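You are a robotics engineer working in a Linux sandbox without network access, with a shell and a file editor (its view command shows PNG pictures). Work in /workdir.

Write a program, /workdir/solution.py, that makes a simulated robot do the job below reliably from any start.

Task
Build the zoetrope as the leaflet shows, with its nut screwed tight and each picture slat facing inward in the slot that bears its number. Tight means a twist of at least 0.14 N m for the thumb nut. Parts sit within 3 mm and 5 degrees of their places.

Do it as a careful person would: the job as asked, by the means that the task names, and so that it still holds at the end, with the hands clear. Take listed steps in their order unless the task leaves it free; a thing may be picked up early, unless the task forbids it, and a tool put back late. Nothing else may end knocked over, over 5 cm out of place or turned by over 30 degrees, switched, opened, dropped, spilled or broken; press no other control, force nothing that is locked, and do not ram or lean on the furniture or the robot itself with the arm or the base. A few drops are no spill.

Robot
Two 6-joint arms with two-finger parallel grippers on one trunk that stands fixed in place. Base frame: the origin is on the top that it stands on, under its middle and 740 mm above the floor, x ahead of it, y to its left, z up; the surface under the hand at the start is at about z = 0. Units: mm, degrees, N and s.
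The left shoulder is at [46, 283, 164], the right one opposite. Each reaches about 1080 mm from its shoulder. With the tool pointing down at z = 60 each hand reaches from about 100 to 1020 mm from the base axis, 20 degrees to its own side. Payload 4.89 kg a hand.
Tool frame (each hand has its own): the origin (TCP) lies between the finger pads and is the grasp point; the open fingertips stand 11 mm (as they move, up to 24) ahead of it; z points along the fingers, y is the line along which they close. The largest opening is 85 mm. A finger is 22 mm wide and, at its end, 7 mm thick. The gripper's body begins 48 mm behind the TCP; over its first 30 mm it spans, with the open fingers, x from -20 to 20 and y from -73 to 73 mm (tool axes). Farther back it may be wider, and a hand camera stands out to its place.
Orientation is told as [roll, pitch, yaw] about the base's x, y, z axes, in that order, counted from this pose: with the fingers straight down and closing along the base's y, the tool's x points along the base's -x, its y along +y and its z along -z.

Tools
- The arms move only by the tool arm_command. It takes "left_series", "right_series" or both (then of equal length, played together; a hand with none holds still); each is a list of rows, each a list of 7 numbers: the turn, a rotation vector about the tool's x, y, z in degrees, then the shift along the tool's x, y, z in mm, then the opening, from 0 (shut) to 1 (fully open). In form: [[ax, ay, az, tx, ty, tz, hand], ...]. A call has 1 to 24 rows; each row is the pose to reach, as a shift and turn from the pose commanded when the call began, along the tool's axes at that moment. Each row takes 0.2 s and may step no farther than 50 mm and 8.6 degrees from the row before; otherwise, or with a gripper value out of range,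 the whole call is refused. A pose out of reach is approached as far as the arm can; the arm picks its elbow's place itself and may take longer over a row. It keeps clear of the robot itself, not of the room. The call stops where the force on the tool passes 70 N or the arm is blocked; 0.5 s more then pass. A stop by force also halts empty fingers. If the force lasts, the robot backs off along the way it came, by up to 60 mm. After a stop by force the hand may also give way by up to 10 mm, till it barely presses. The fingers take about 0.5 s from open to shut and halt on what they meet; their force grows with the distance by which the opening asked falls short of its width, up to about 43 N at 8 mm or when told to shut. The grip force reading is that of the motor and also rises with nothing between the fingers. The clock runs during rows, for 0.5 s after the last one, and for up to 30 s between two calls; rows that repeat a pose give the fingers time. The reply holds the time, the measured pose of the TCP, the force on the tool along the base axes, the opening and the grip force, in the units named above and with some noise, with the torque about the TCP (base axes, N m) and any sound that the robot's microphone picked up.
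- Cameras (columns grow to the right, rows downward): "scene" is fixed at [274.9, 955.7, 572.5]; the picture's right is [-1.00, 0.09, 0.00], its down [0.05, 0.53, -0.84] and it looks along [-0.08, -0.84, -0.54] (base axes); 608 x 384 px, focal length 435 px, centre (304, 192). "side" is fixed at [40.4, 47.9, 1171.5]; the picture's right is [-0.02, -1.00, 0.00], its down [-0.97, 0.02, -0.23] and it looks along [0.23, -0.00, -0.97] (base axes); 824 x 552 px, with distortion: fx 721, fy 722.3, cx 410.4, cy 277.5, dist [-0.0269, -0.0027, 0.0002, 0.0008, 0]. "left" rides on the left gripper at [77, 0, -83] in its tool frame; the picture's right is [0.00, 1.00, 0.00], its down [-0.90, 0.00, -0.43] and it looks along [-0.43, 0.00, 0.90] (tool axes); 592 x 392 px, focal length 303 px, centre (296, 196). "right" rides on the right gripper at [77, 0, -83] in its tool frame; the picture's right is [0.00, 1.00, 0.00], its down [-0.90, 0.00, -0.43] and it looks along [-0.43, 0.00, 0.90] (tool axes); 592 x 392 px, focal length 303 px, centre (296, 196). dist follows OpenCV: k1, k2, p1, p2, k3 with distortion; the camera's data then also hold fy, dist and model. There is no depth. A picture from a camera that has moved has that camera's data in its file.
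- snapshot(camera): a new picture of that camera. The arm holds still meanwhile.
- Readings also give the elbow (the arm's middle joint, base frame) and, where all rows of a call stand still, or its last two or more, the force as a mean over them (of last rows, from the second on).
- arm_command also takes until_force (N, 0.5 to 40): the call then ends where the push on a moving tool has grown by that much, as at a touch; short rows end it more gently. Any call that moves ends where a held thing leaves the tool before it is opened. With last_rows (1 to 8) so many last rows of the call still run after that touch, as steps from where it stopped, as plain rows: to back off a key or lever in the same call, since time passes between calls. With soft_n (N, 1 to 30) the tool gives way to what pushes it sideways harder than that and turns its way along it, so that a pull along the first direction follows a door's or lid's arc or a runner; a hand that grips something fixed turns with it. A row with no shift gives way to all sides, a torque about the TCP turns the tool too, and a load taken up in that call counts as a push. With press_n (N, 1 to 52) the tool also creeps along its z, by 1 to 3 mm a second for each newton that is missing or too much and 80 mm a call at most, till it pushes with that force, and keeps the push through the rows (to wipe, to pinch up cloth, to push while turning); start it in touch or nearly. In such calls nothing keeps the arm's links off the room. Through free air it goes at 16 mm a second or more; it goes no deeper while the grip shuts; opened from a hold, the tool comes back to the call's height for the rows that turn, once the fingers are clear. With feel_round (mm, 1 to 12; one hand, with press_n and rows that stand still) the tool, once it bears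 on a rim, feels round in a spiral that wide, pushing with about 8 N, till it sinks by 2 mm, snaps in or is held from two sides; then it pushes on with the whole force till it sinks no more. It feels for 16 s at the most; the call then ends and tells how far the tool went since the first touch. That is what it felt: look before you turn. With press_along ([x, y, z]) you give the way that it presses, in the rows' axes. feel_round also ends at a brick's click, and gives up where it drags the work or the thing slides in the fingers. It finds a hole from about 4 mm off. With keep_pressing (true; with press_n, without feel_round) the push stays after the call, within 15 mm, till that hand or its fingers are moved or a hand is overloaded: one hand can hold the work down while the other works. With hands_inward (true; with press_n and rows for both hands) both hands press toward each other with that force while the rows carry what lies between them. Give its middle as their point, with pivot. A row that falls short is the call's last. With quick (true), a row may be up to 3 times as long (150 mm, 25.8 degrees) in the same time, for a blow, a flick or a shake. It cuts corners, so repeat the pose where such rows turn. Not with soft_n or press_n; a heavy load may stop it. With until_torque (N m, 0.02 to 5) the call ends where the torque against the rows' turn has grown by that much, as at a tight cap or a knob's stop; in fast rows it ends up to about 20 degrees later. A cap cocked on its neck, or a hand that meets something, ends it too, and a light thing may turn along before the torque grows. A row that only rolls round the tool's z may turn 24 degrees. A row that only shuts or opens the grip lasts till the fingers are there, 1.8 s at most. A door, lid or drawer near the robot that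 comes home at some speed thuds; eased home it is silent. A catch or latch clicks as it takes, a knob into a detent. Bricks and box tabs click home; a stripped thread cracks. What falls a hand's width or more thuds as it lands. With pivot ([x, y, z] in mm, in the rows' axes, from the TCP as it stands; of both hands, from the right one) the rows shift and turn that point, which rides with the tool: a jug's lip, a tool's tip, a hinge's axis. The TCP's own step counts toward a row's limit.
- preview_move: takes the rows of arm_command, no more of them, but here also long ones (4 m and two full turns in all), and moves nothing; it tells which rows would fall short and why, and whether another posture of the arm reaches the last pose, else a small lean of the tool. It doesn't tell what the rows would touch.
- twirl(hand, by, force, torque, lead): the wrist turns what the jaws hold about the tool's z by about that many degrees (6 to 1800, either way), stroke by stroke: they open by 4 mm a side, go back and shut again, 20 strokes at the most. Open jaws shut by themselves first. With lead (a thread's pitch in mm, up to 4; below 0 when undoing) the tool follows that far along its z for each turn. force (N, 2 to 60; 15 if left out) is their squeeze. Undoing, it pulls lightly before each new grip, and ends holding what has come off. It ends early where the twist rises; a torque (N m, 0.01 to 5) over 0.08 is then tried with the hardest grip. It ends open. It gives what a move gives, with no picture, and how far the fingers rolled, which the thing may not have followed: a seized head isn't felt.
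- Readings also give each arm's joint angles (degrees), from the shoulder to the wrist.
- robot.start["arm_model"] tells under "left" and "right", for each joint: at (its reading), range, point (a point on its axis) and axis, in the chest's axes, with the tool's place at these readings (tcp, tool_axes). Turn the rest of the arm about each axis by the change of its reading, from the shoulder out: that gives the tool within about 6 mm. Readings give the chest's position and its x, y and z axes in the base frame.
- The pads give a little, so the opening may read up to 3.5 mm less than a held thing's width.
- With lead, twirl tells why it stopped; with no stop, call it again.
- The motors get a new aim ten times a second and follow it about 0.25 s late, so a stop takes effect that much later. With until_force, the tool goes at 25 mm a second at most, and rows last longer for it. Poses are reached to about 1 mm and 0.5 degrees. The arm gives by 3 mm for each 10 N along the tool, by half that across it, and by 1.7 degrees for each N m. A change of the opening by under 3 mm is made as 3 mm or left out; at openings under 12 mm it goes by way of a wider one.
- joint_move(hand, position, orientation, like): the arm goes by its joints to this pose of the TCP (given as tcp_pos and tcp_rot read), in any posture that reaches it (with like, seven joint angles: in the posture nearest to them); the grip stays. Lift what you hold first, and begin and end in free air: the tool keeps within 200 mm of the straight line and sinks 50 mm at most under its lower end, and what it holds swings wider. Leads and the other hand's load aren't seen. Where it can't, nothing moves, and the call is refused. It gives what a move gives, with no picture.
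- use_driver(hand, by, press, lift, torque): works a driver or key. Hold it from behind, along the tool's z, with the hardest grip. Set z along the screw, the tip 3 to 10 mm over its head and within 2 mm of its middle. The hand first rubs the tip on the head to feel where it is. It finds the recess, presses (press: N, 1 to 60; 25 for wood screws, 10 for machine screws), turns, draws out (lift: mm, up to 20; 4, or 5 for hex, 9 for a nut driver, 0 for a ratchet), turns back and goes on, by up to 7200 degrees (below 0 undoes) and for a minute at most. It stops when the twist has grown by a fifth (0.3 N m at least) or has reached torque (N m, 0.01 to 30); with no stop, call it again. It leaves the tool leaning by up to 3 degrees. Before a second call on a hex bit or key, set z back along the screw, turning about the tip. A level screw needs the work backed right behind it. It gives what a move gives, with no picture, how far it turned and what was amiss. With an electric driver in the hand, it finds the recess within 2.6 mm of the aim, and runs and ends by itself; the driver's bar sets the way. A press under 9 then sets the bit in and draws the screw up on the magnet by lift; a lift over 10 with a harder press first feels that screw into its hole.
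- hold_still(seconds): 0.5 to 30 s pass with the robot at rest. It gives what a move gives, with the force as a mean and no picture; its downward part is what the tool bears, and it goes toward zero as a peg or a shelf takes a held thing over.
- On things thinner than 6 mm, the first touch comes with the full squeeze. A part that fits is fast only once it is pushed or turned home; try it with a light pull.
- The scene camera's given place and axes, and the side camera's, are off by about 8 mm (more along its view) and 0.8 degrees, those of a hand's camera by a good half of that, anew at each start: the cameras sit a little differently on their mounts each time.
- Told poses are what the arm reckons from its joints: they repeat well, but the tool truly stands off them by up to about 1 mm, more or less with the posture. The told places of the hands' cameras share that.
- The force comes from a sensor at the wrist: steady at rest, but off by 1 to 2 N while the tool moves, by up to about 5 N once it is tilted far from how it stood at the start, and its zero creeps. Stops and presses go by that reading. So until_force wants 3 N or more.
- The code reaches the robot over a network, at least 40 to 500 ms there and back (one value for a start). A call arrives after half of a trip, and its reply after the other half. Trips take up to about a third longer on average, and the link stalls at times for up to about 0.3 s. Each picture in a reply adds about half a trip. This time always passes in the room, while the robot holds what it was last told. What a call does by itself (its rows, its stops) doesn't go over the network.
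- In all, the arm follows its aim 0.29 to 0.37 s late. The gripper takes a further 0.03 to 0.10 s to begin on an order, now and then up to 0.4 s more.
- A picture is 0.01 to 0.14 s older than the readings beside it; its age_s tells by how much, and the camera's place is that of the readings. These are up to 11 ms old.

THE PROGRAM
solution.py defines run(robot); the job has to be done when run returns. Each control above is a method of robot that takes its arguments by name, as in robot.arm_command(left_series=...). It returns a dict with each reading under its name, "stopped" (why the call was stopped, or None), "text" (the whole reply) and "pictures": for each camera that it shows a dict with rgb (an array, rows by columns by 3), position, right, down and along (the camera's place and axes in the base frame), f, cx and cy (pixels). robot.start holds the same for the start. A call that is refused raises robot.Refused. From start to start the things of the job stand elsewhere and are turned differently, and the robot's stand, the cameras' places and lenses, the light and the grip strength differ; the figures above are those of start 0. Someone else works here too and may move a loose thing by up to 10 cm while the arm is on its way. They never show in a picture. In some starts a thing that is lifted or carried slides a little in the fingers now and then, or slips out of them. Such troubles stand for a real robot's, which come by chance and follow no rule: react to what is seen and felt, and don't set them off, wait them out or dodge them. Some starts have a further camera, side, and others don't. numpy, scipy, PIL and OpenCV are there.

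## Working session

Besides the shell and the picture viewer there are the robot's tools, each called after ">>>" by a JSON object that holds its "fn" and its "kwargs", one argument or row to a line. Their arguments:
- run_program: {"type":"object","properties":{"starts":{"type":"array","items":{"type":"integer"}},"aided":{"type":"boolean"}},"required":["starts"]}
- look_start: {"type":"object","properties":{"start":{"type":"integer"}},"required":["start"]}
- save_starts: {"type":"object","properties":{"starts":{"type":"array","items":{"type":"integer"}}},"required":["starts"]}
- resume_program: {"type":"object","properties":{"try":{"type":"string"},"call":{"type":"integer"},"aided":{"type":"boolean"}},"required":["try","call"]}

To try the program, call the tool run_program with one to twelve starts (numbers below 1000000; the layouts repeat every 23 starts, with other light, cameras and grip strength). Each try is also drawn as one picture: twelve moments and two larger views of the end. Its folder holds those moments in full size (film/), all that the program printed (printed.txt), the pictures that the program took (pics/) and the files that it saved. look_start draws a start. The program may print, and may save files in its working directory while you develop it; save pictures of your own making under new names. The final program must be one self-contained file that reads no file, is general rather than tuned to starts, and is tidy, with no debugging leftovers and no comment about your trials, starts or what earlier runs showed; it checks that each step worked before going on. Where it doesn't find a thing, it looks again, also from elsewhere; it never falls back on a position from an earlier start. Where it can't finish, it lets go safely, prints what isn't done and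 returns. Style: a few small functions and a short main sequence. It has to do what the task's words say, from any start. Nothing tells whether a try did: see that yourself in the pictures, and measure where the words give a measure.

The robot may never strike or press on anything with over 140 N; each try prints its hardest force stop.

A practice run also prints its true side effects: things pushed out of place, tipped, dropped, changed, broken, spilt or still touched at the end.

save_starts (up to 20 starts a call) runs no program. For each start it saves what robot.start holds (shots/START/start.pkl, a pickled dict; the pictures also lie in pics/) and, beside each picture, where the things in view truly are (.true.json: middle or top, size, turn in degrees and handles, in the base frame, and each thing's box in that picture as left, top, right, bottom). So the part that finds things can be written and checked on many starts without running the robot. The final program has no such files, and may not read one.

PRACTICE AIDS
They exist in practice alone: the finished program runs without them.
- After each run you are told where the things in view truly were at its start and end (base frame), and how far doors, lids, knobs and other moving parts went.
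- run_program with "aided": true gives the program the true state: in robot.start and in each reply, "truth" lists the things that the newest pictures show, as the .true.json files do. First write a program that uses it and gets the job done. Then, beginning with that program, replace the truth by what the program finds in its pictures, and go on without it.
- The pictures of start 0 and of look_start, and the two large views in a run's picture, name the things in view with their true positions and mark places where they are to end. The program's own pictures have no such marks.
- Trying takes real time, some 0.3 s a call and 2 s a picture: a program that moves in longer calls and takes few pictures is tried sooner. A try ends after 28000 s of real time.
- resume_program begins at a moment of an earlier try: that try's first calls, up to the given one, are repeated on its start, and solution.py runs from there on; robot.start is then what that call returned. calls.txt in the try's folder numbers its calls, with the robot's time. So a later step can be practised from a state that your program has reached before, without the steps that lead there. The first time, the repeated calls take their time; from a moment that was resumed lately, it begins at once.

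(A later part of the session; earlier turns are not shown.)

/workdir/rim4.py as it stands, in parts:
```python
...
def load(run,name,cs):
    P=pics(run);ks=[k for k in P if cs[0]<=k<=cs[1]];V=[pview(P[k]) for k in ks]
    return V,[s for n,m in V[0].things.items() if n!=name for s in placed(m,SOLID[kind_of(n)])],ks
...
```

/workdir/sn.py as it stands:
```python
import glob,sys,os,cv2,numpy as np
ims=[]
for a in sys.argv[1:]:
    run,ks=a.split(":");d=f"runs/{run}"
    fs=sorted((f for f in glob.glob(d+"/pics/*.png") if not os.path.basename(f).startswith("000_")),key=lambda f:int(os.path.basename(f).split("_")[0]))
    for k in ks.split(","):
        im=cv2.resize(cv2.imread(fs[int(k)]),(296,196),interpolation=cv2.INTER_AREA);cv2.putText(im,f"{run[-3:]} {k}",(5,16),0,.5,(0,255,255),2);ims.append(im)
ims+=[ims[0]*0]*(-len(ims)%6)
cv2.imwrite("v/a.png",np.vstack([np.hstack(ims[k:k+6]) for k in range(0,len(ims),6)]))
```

```bash
cd /workdir; export OMP_NUM_THREADS=1; python3 - <<'E'
import glob,os
for s in (321,323,327,328,331):
    d=f"runs/085_start{s}"
    n=0;i=0;out=[]
    for l in open(d+"/calls.txt"):
        k=l.split()[3]
        if k=="arm_command": n+=1
        elif k=="snapshot": out.append(f"{i}:{n}");i+=1;n=0
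    fs=[f for f in glob.glob(d+"/pics/*.png") if not os.path.basename(f).startswith("000_")]
    print(s,len(fs),i," ".join(out))
E
head -5 runs/085_start321/calls.txt; grep -il -E "thud|left the tool|slip" runs/085_*/calls.txt
```

```text
321 108 108 0:4 1:2 2:3 3:1 4:1 5:2 6:1 7:2 8:1 9:4 10:1 11:1 12:2 13:1 14:2 15:1 16:4 17:1 18:8 19:3 20:7 21:3 22:16 23:6 24:4 25:2 26:1 27:5 28:2 29:5 30:4 31:9 32:1 33:1 34:2 35:1 36:4 37:1 38:1 39:2 40:1 41:4 42:9 43:8 44:9 45:9 46:9 47:2 48:2 49:16 50:1 51:1 52:2 53:1 54:1 55:16 56:1 57:1 58:22 59:7 60:9 61:9 62:8 63:9 64:7 65:10 66:2 67:3 68:3 69:1 70:1 71:13 72:8 73:9 74:7 75:9 76:8 77:10 78:9 79:9 80:8 81:9 82:8 83:10 84:7 85:9 86:8 87:1 88:79 89:1 90:37 91:1 92:23 93:1 94:16 95:1 96:9 97:1 98:4 99:6 100:3 101:2 102:4 103:1 104:4 105:1 106:26 107:1
323 100 100 0:4 1:2 2:3 3:1 4:1 5:1 6:1 7:2 8:1 9:2 10:1 11:4 12:1 13:1 14:2 15:1 16:2 17:1 18:4 19:1 20:8 21:3 22:6 23:1 24:5 25:5 26:2 27:1 28:6 29:2 30:5 31:4 32:9 33:1 34:1 35:2 36:1 37:4 38:1 39:1 40:2 41:1 42:4 43:9 44:8 45:10 46:3 47:2 48:2 49:1 50:1 51:2 52:1 53:1 54:2 55:1 56:1 57:22 58:7 59:9 60:8 61:9 62:8 63:9 64:7 65:9 66:9 67:9 68:8 69:10 70:8 71:10 72:8 73:9 74:8 75:9 76:8 77:9 78:9 79:1 80:58 81:1 82:30 83:1 84:16 85:1 86:9 87:1 88:4 89:6 90:3 91:2 92:4 93:1 94:4 95:1 96:14 97:1 98:14 99:1
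327 89 89 0:4 1:2 2:3 3:1 4:1 5:2 6:1 7:2 8:1 9:4 10:1 11:1 12:2 13:1 14:2 15:1 16:4 17:9 18:3 19:6 20:7 21:4 22:2 23:6 24:2 25:5 26:4 27:9 28:1 29:1 30:2 31:1 32:4 33:1 34:1 35:2 36:2 37:4 38:10 39:9 40:9 41:8 42:9 43:8 44:9 45:8 46:9 47:16 48:9 49:8 50:9 51:8 52:9 53:9 54:10 55:8 56:11 57:8 58:9 59:7 60:9 61:9 62:1 63:65 64:1 65:37 66:1 67:30 68:1 69:30 70:1 71:23 72:2 73:23 74:1 75:23 76:1 77:4 78:6 79:3 80:2 81:4 82:1 83:4 84:1 85:14 86:1 87:14 88:1
328 91 91 0:4 1:2 2:3 3:1 4:1 5:2 6:1 7:2 8:1 9:4 10:1 11:1 12:2 13:1 14:2 15:1 16:4 17:1 18:7 19:2 20:2 21:3 22:9 23:3 24:6 25:1 26:16 27:5 28:4 29:2 30:6 31:2 32:5 33:4 34:9 35:1 36:1 37:2 38:1 39:4 40:1 41:1 42:2 43:1 44:4 45:9 46:8 47:9 48:8 49:9 50:17 51:9 52:8 53:9 54:7 55:9 56:8 57:9 58:8 59:10 60:9 61:9 62:14 63:9 64:11 65:8 66:9 67:7 68:9 69:9 70:1 71:58 72:1 73:30 74:1 75:23 76:1 77:23 78:1 79:4 80:6 81:3 82:2 83:4 84:2 85:4 86:1 87:38 88:1 89:14 90:1
331 90 90 0:4 1:2 2:3 3:1 4:1 5:1 6:2 7:1 8:2 9:1 10:1 11:2 12:1 13:2 14:1 15:4 16:1 17:1 18:2 19:1 20:2 21:1 22:4 23:9 24:3 25:6 26:6 27:4 28:2 29:1 30:5 31:2 32:5 33:4 34:9 35:1 36:1 37:2 38:1 39:4 40:1 41:2 42:2 43:1 44:4 45:9 46:8 47:9 48:8 49:9 50:8 51:9 52:8 53:9 54:7 55:9 56:8 57:9 58:8 59:9 60:8 61:9 62:8 63:9 64:8 65:9 66:8 67:9 68:9 69:1 70:72 71:1 72:30 73:2 74:9 75:1 76:16 77:1 78:4 79:6 80:3 81:2 82:4 83:1 84:4 85:1 86:14 87:1 88:26 89:1
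1 1.2 s arm_command
2 2.5 s arm_command
3 2.7 s preview_move
4 4.2 s arm_command
5 4.6 s preview_move
```

```bash
cd /workdir; export OMP_NUM_THREADS=1; python3 sn.py 085_start321:20,21,22,46,47,48,49,55,58,66,67,68,71 085_start323:0,4,45,46,47,57 085_start327:46,47,48 085_start328:18,19,20,21,22,25,26,49,50,62 085_start331:0,4,5,8
```

```text
(no output)
```

View /workdir/v/a.png

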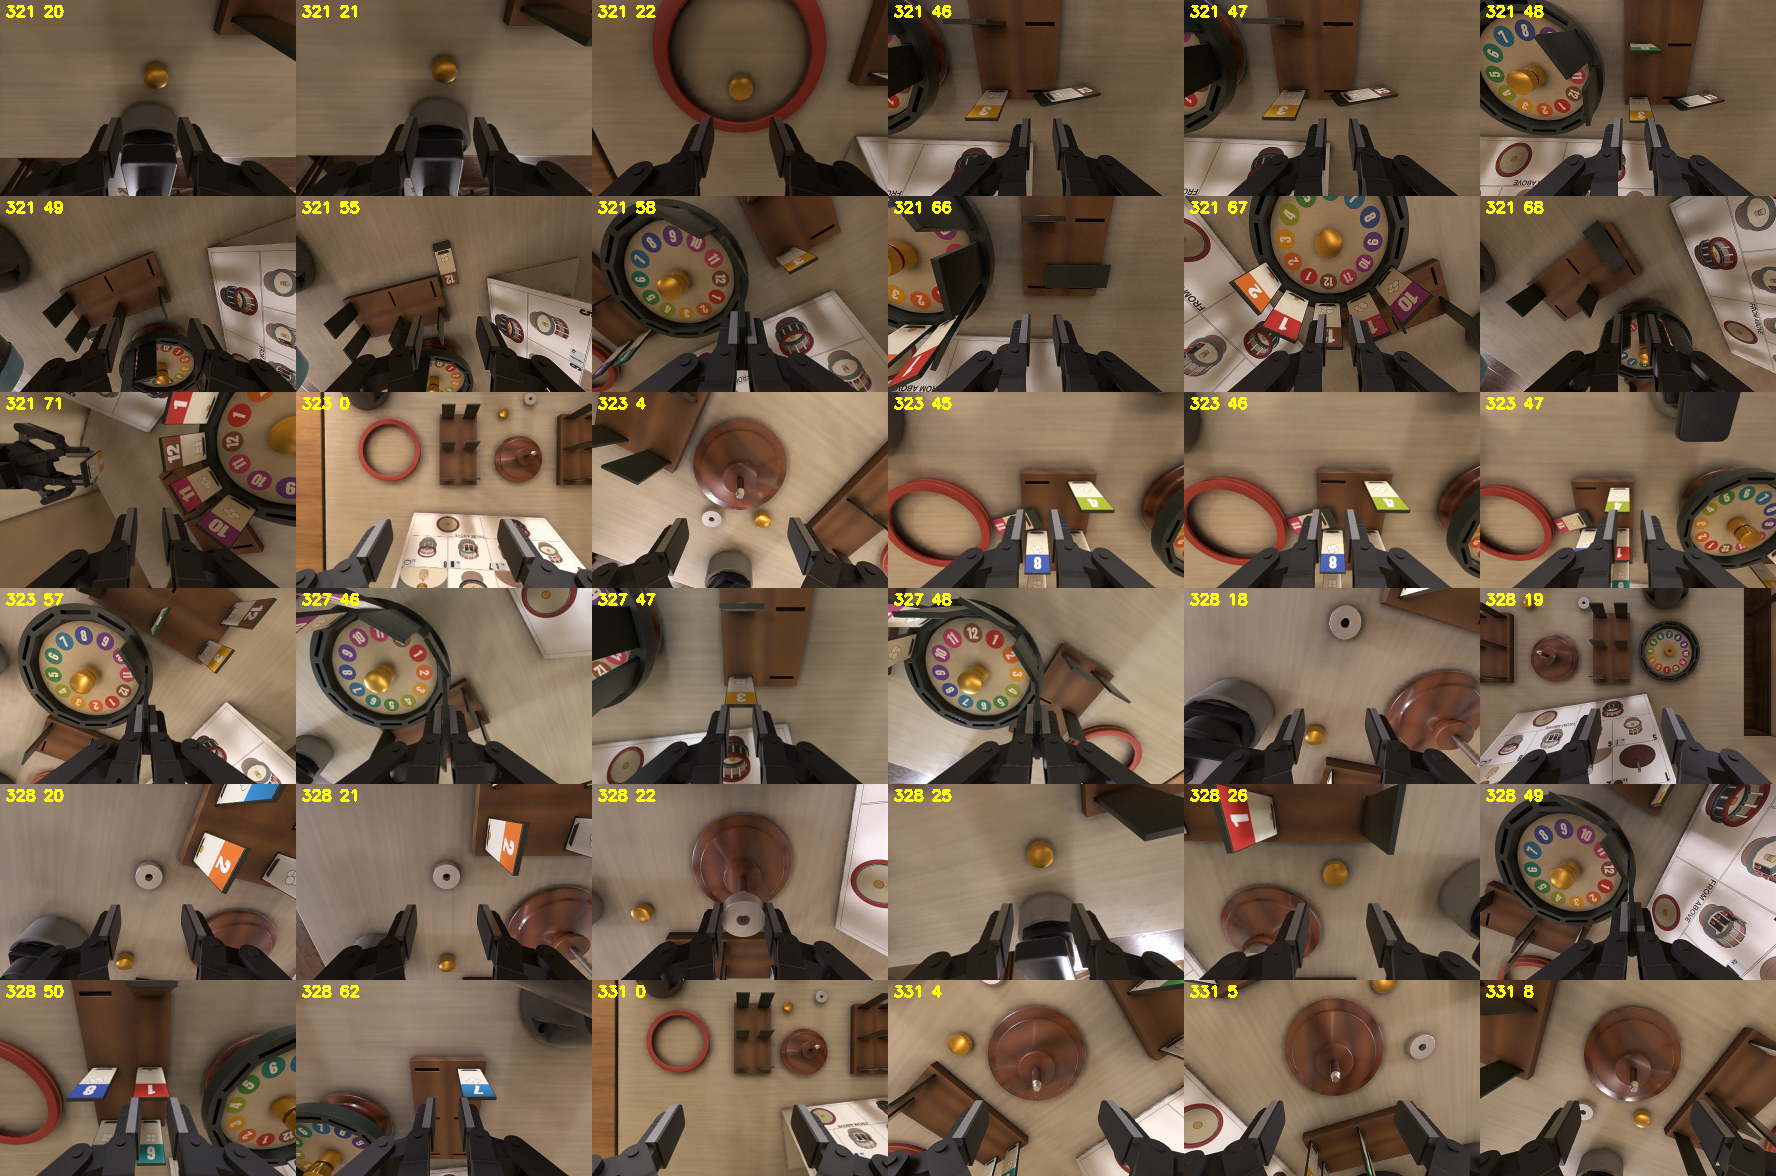

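```bash
cd /workdir; export OMP_NUM_THREADS=1; python3 - <<'E'
import glob,os,json,cv2,numpy as np
rows=[]
for s,ks in ((323,(0,1,2,3,4,5,8,11)),(331,(0,1,2,3,4,5,8,15))):
    d=f"runs/085_start{s}"
    fs=sorted((f for f in glob.glob(d+"/pics/*.png") if not os.path.basename(f).startswith("000_")),key=lambda f:int(os.path.basename(f).split("_")[0]))
    ims=[]
    for k in ks:
        j=json.load(open(fs[k][:-4]+".json"))
        im=cv2.imread(fs[k])
        # rectify on to the plane z=15
        xs=np.arange(750,50,-2.);ys=np.arange(450,-450,-2.)
        Y,X=np.meshgrid(ys,xs);P=np.dstack([X,Y,X*0+15])-np.array(j["position"])
        z=P@np.array(j["along"]);u=j["cx"]+j["f"]*(P@np.array(j["right"]))/z;v=j["cy"]+j["f"]*(P@np.array(j["down"]))/z
        u[z<=0]=-9
        o=cv2.remap(im,u.astype("f4"),v.astype("f4"),1)
        cv2.putText(o,f"{s} {k} cam z {j['position'][2]:.0f}",(5,16),0,.5,(0,255,255),2)
        for g in range(0,450,50): o[::6,g]=255
        for g in range(0,350,50): o[g,::6]=255
        ims.append(o)
    rows+= [np.hstack(ims[:4]),np.hstack(ims[4:])]
cv2.imwrite("v/b.png",np.vstack(rows))
E
```

```text
(no output)
```

View /workdir/v/b.png

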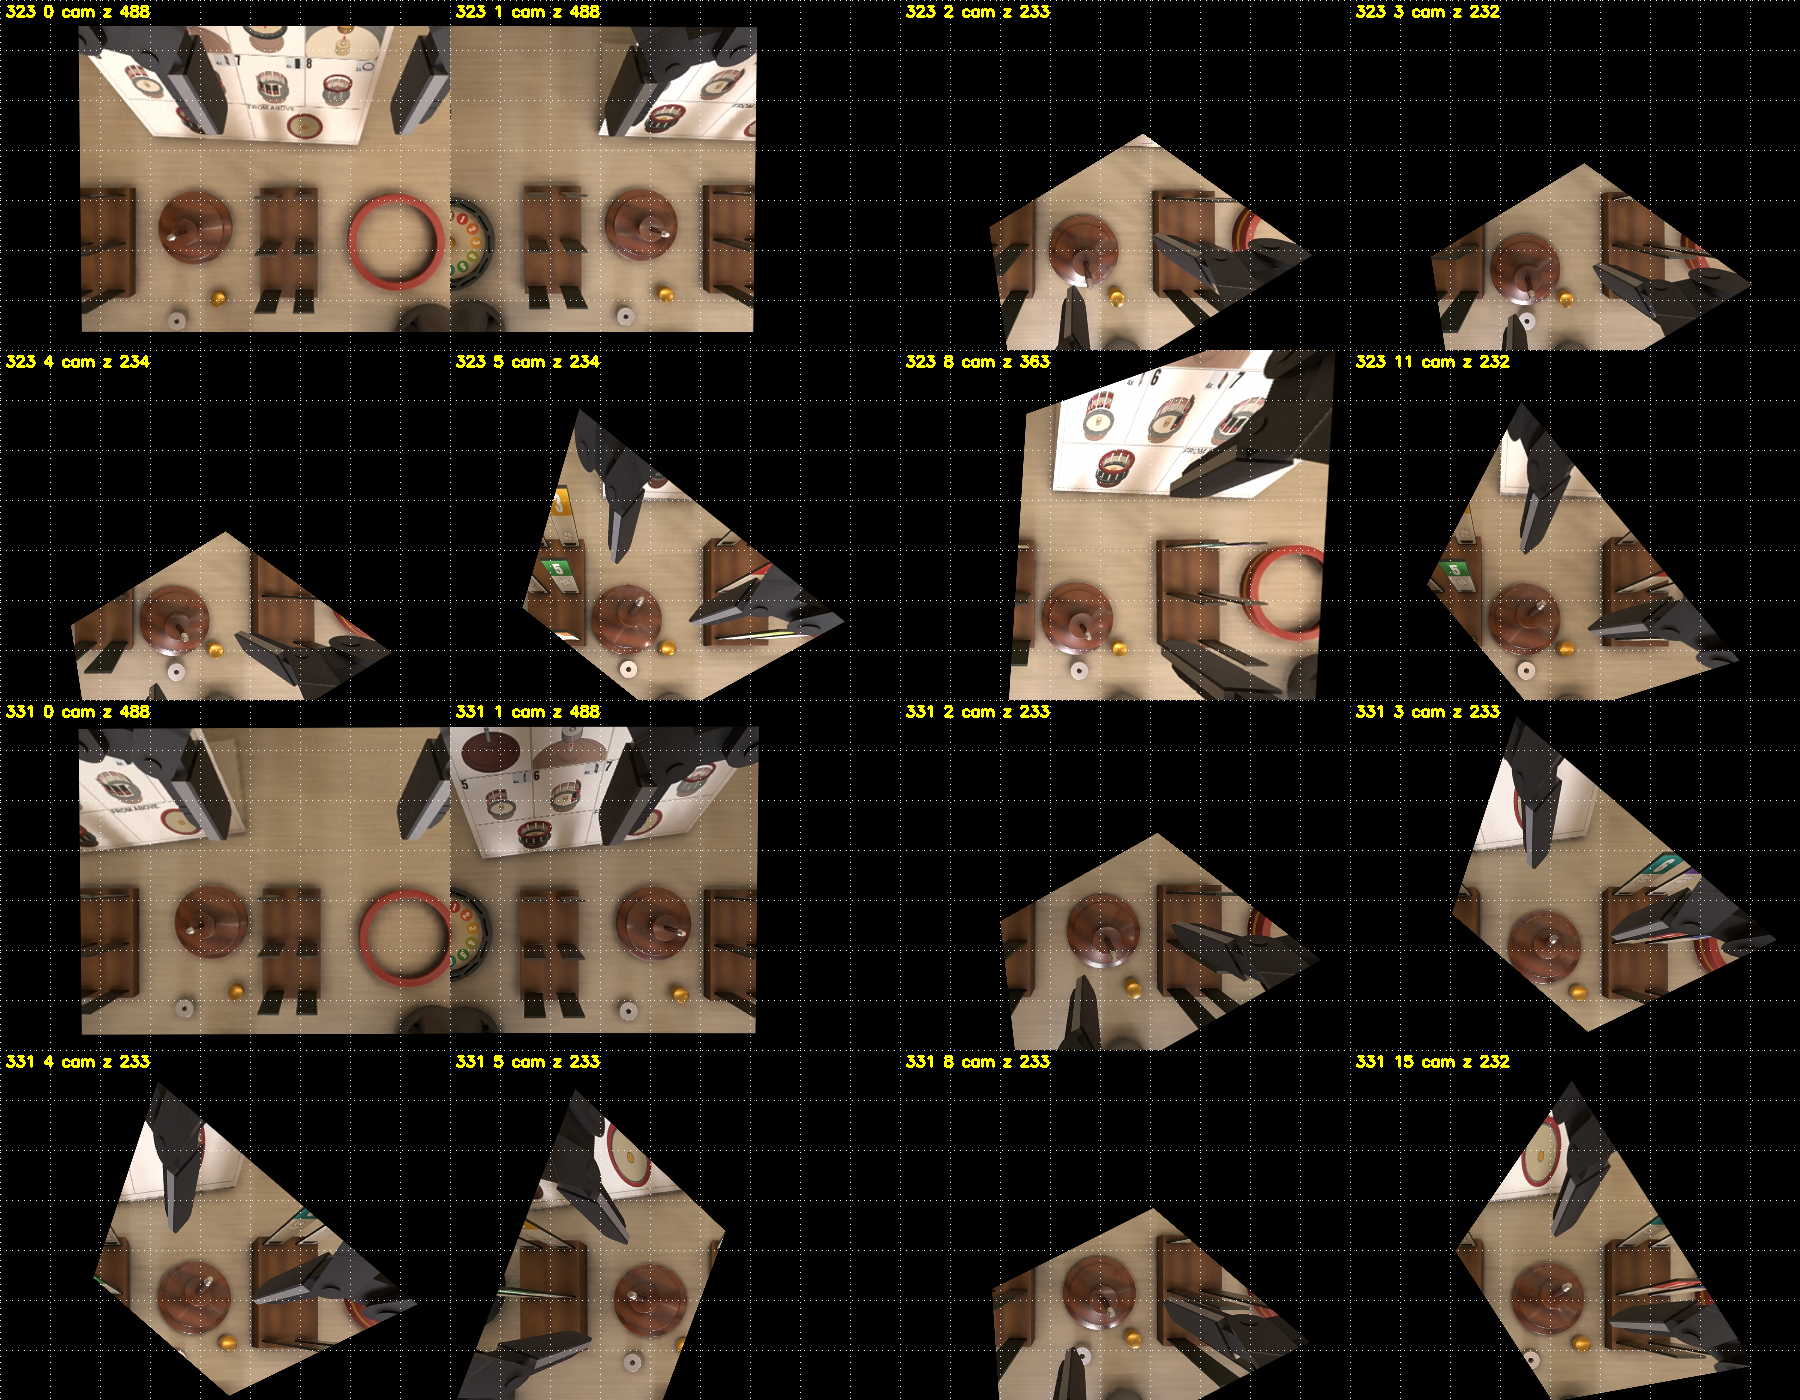

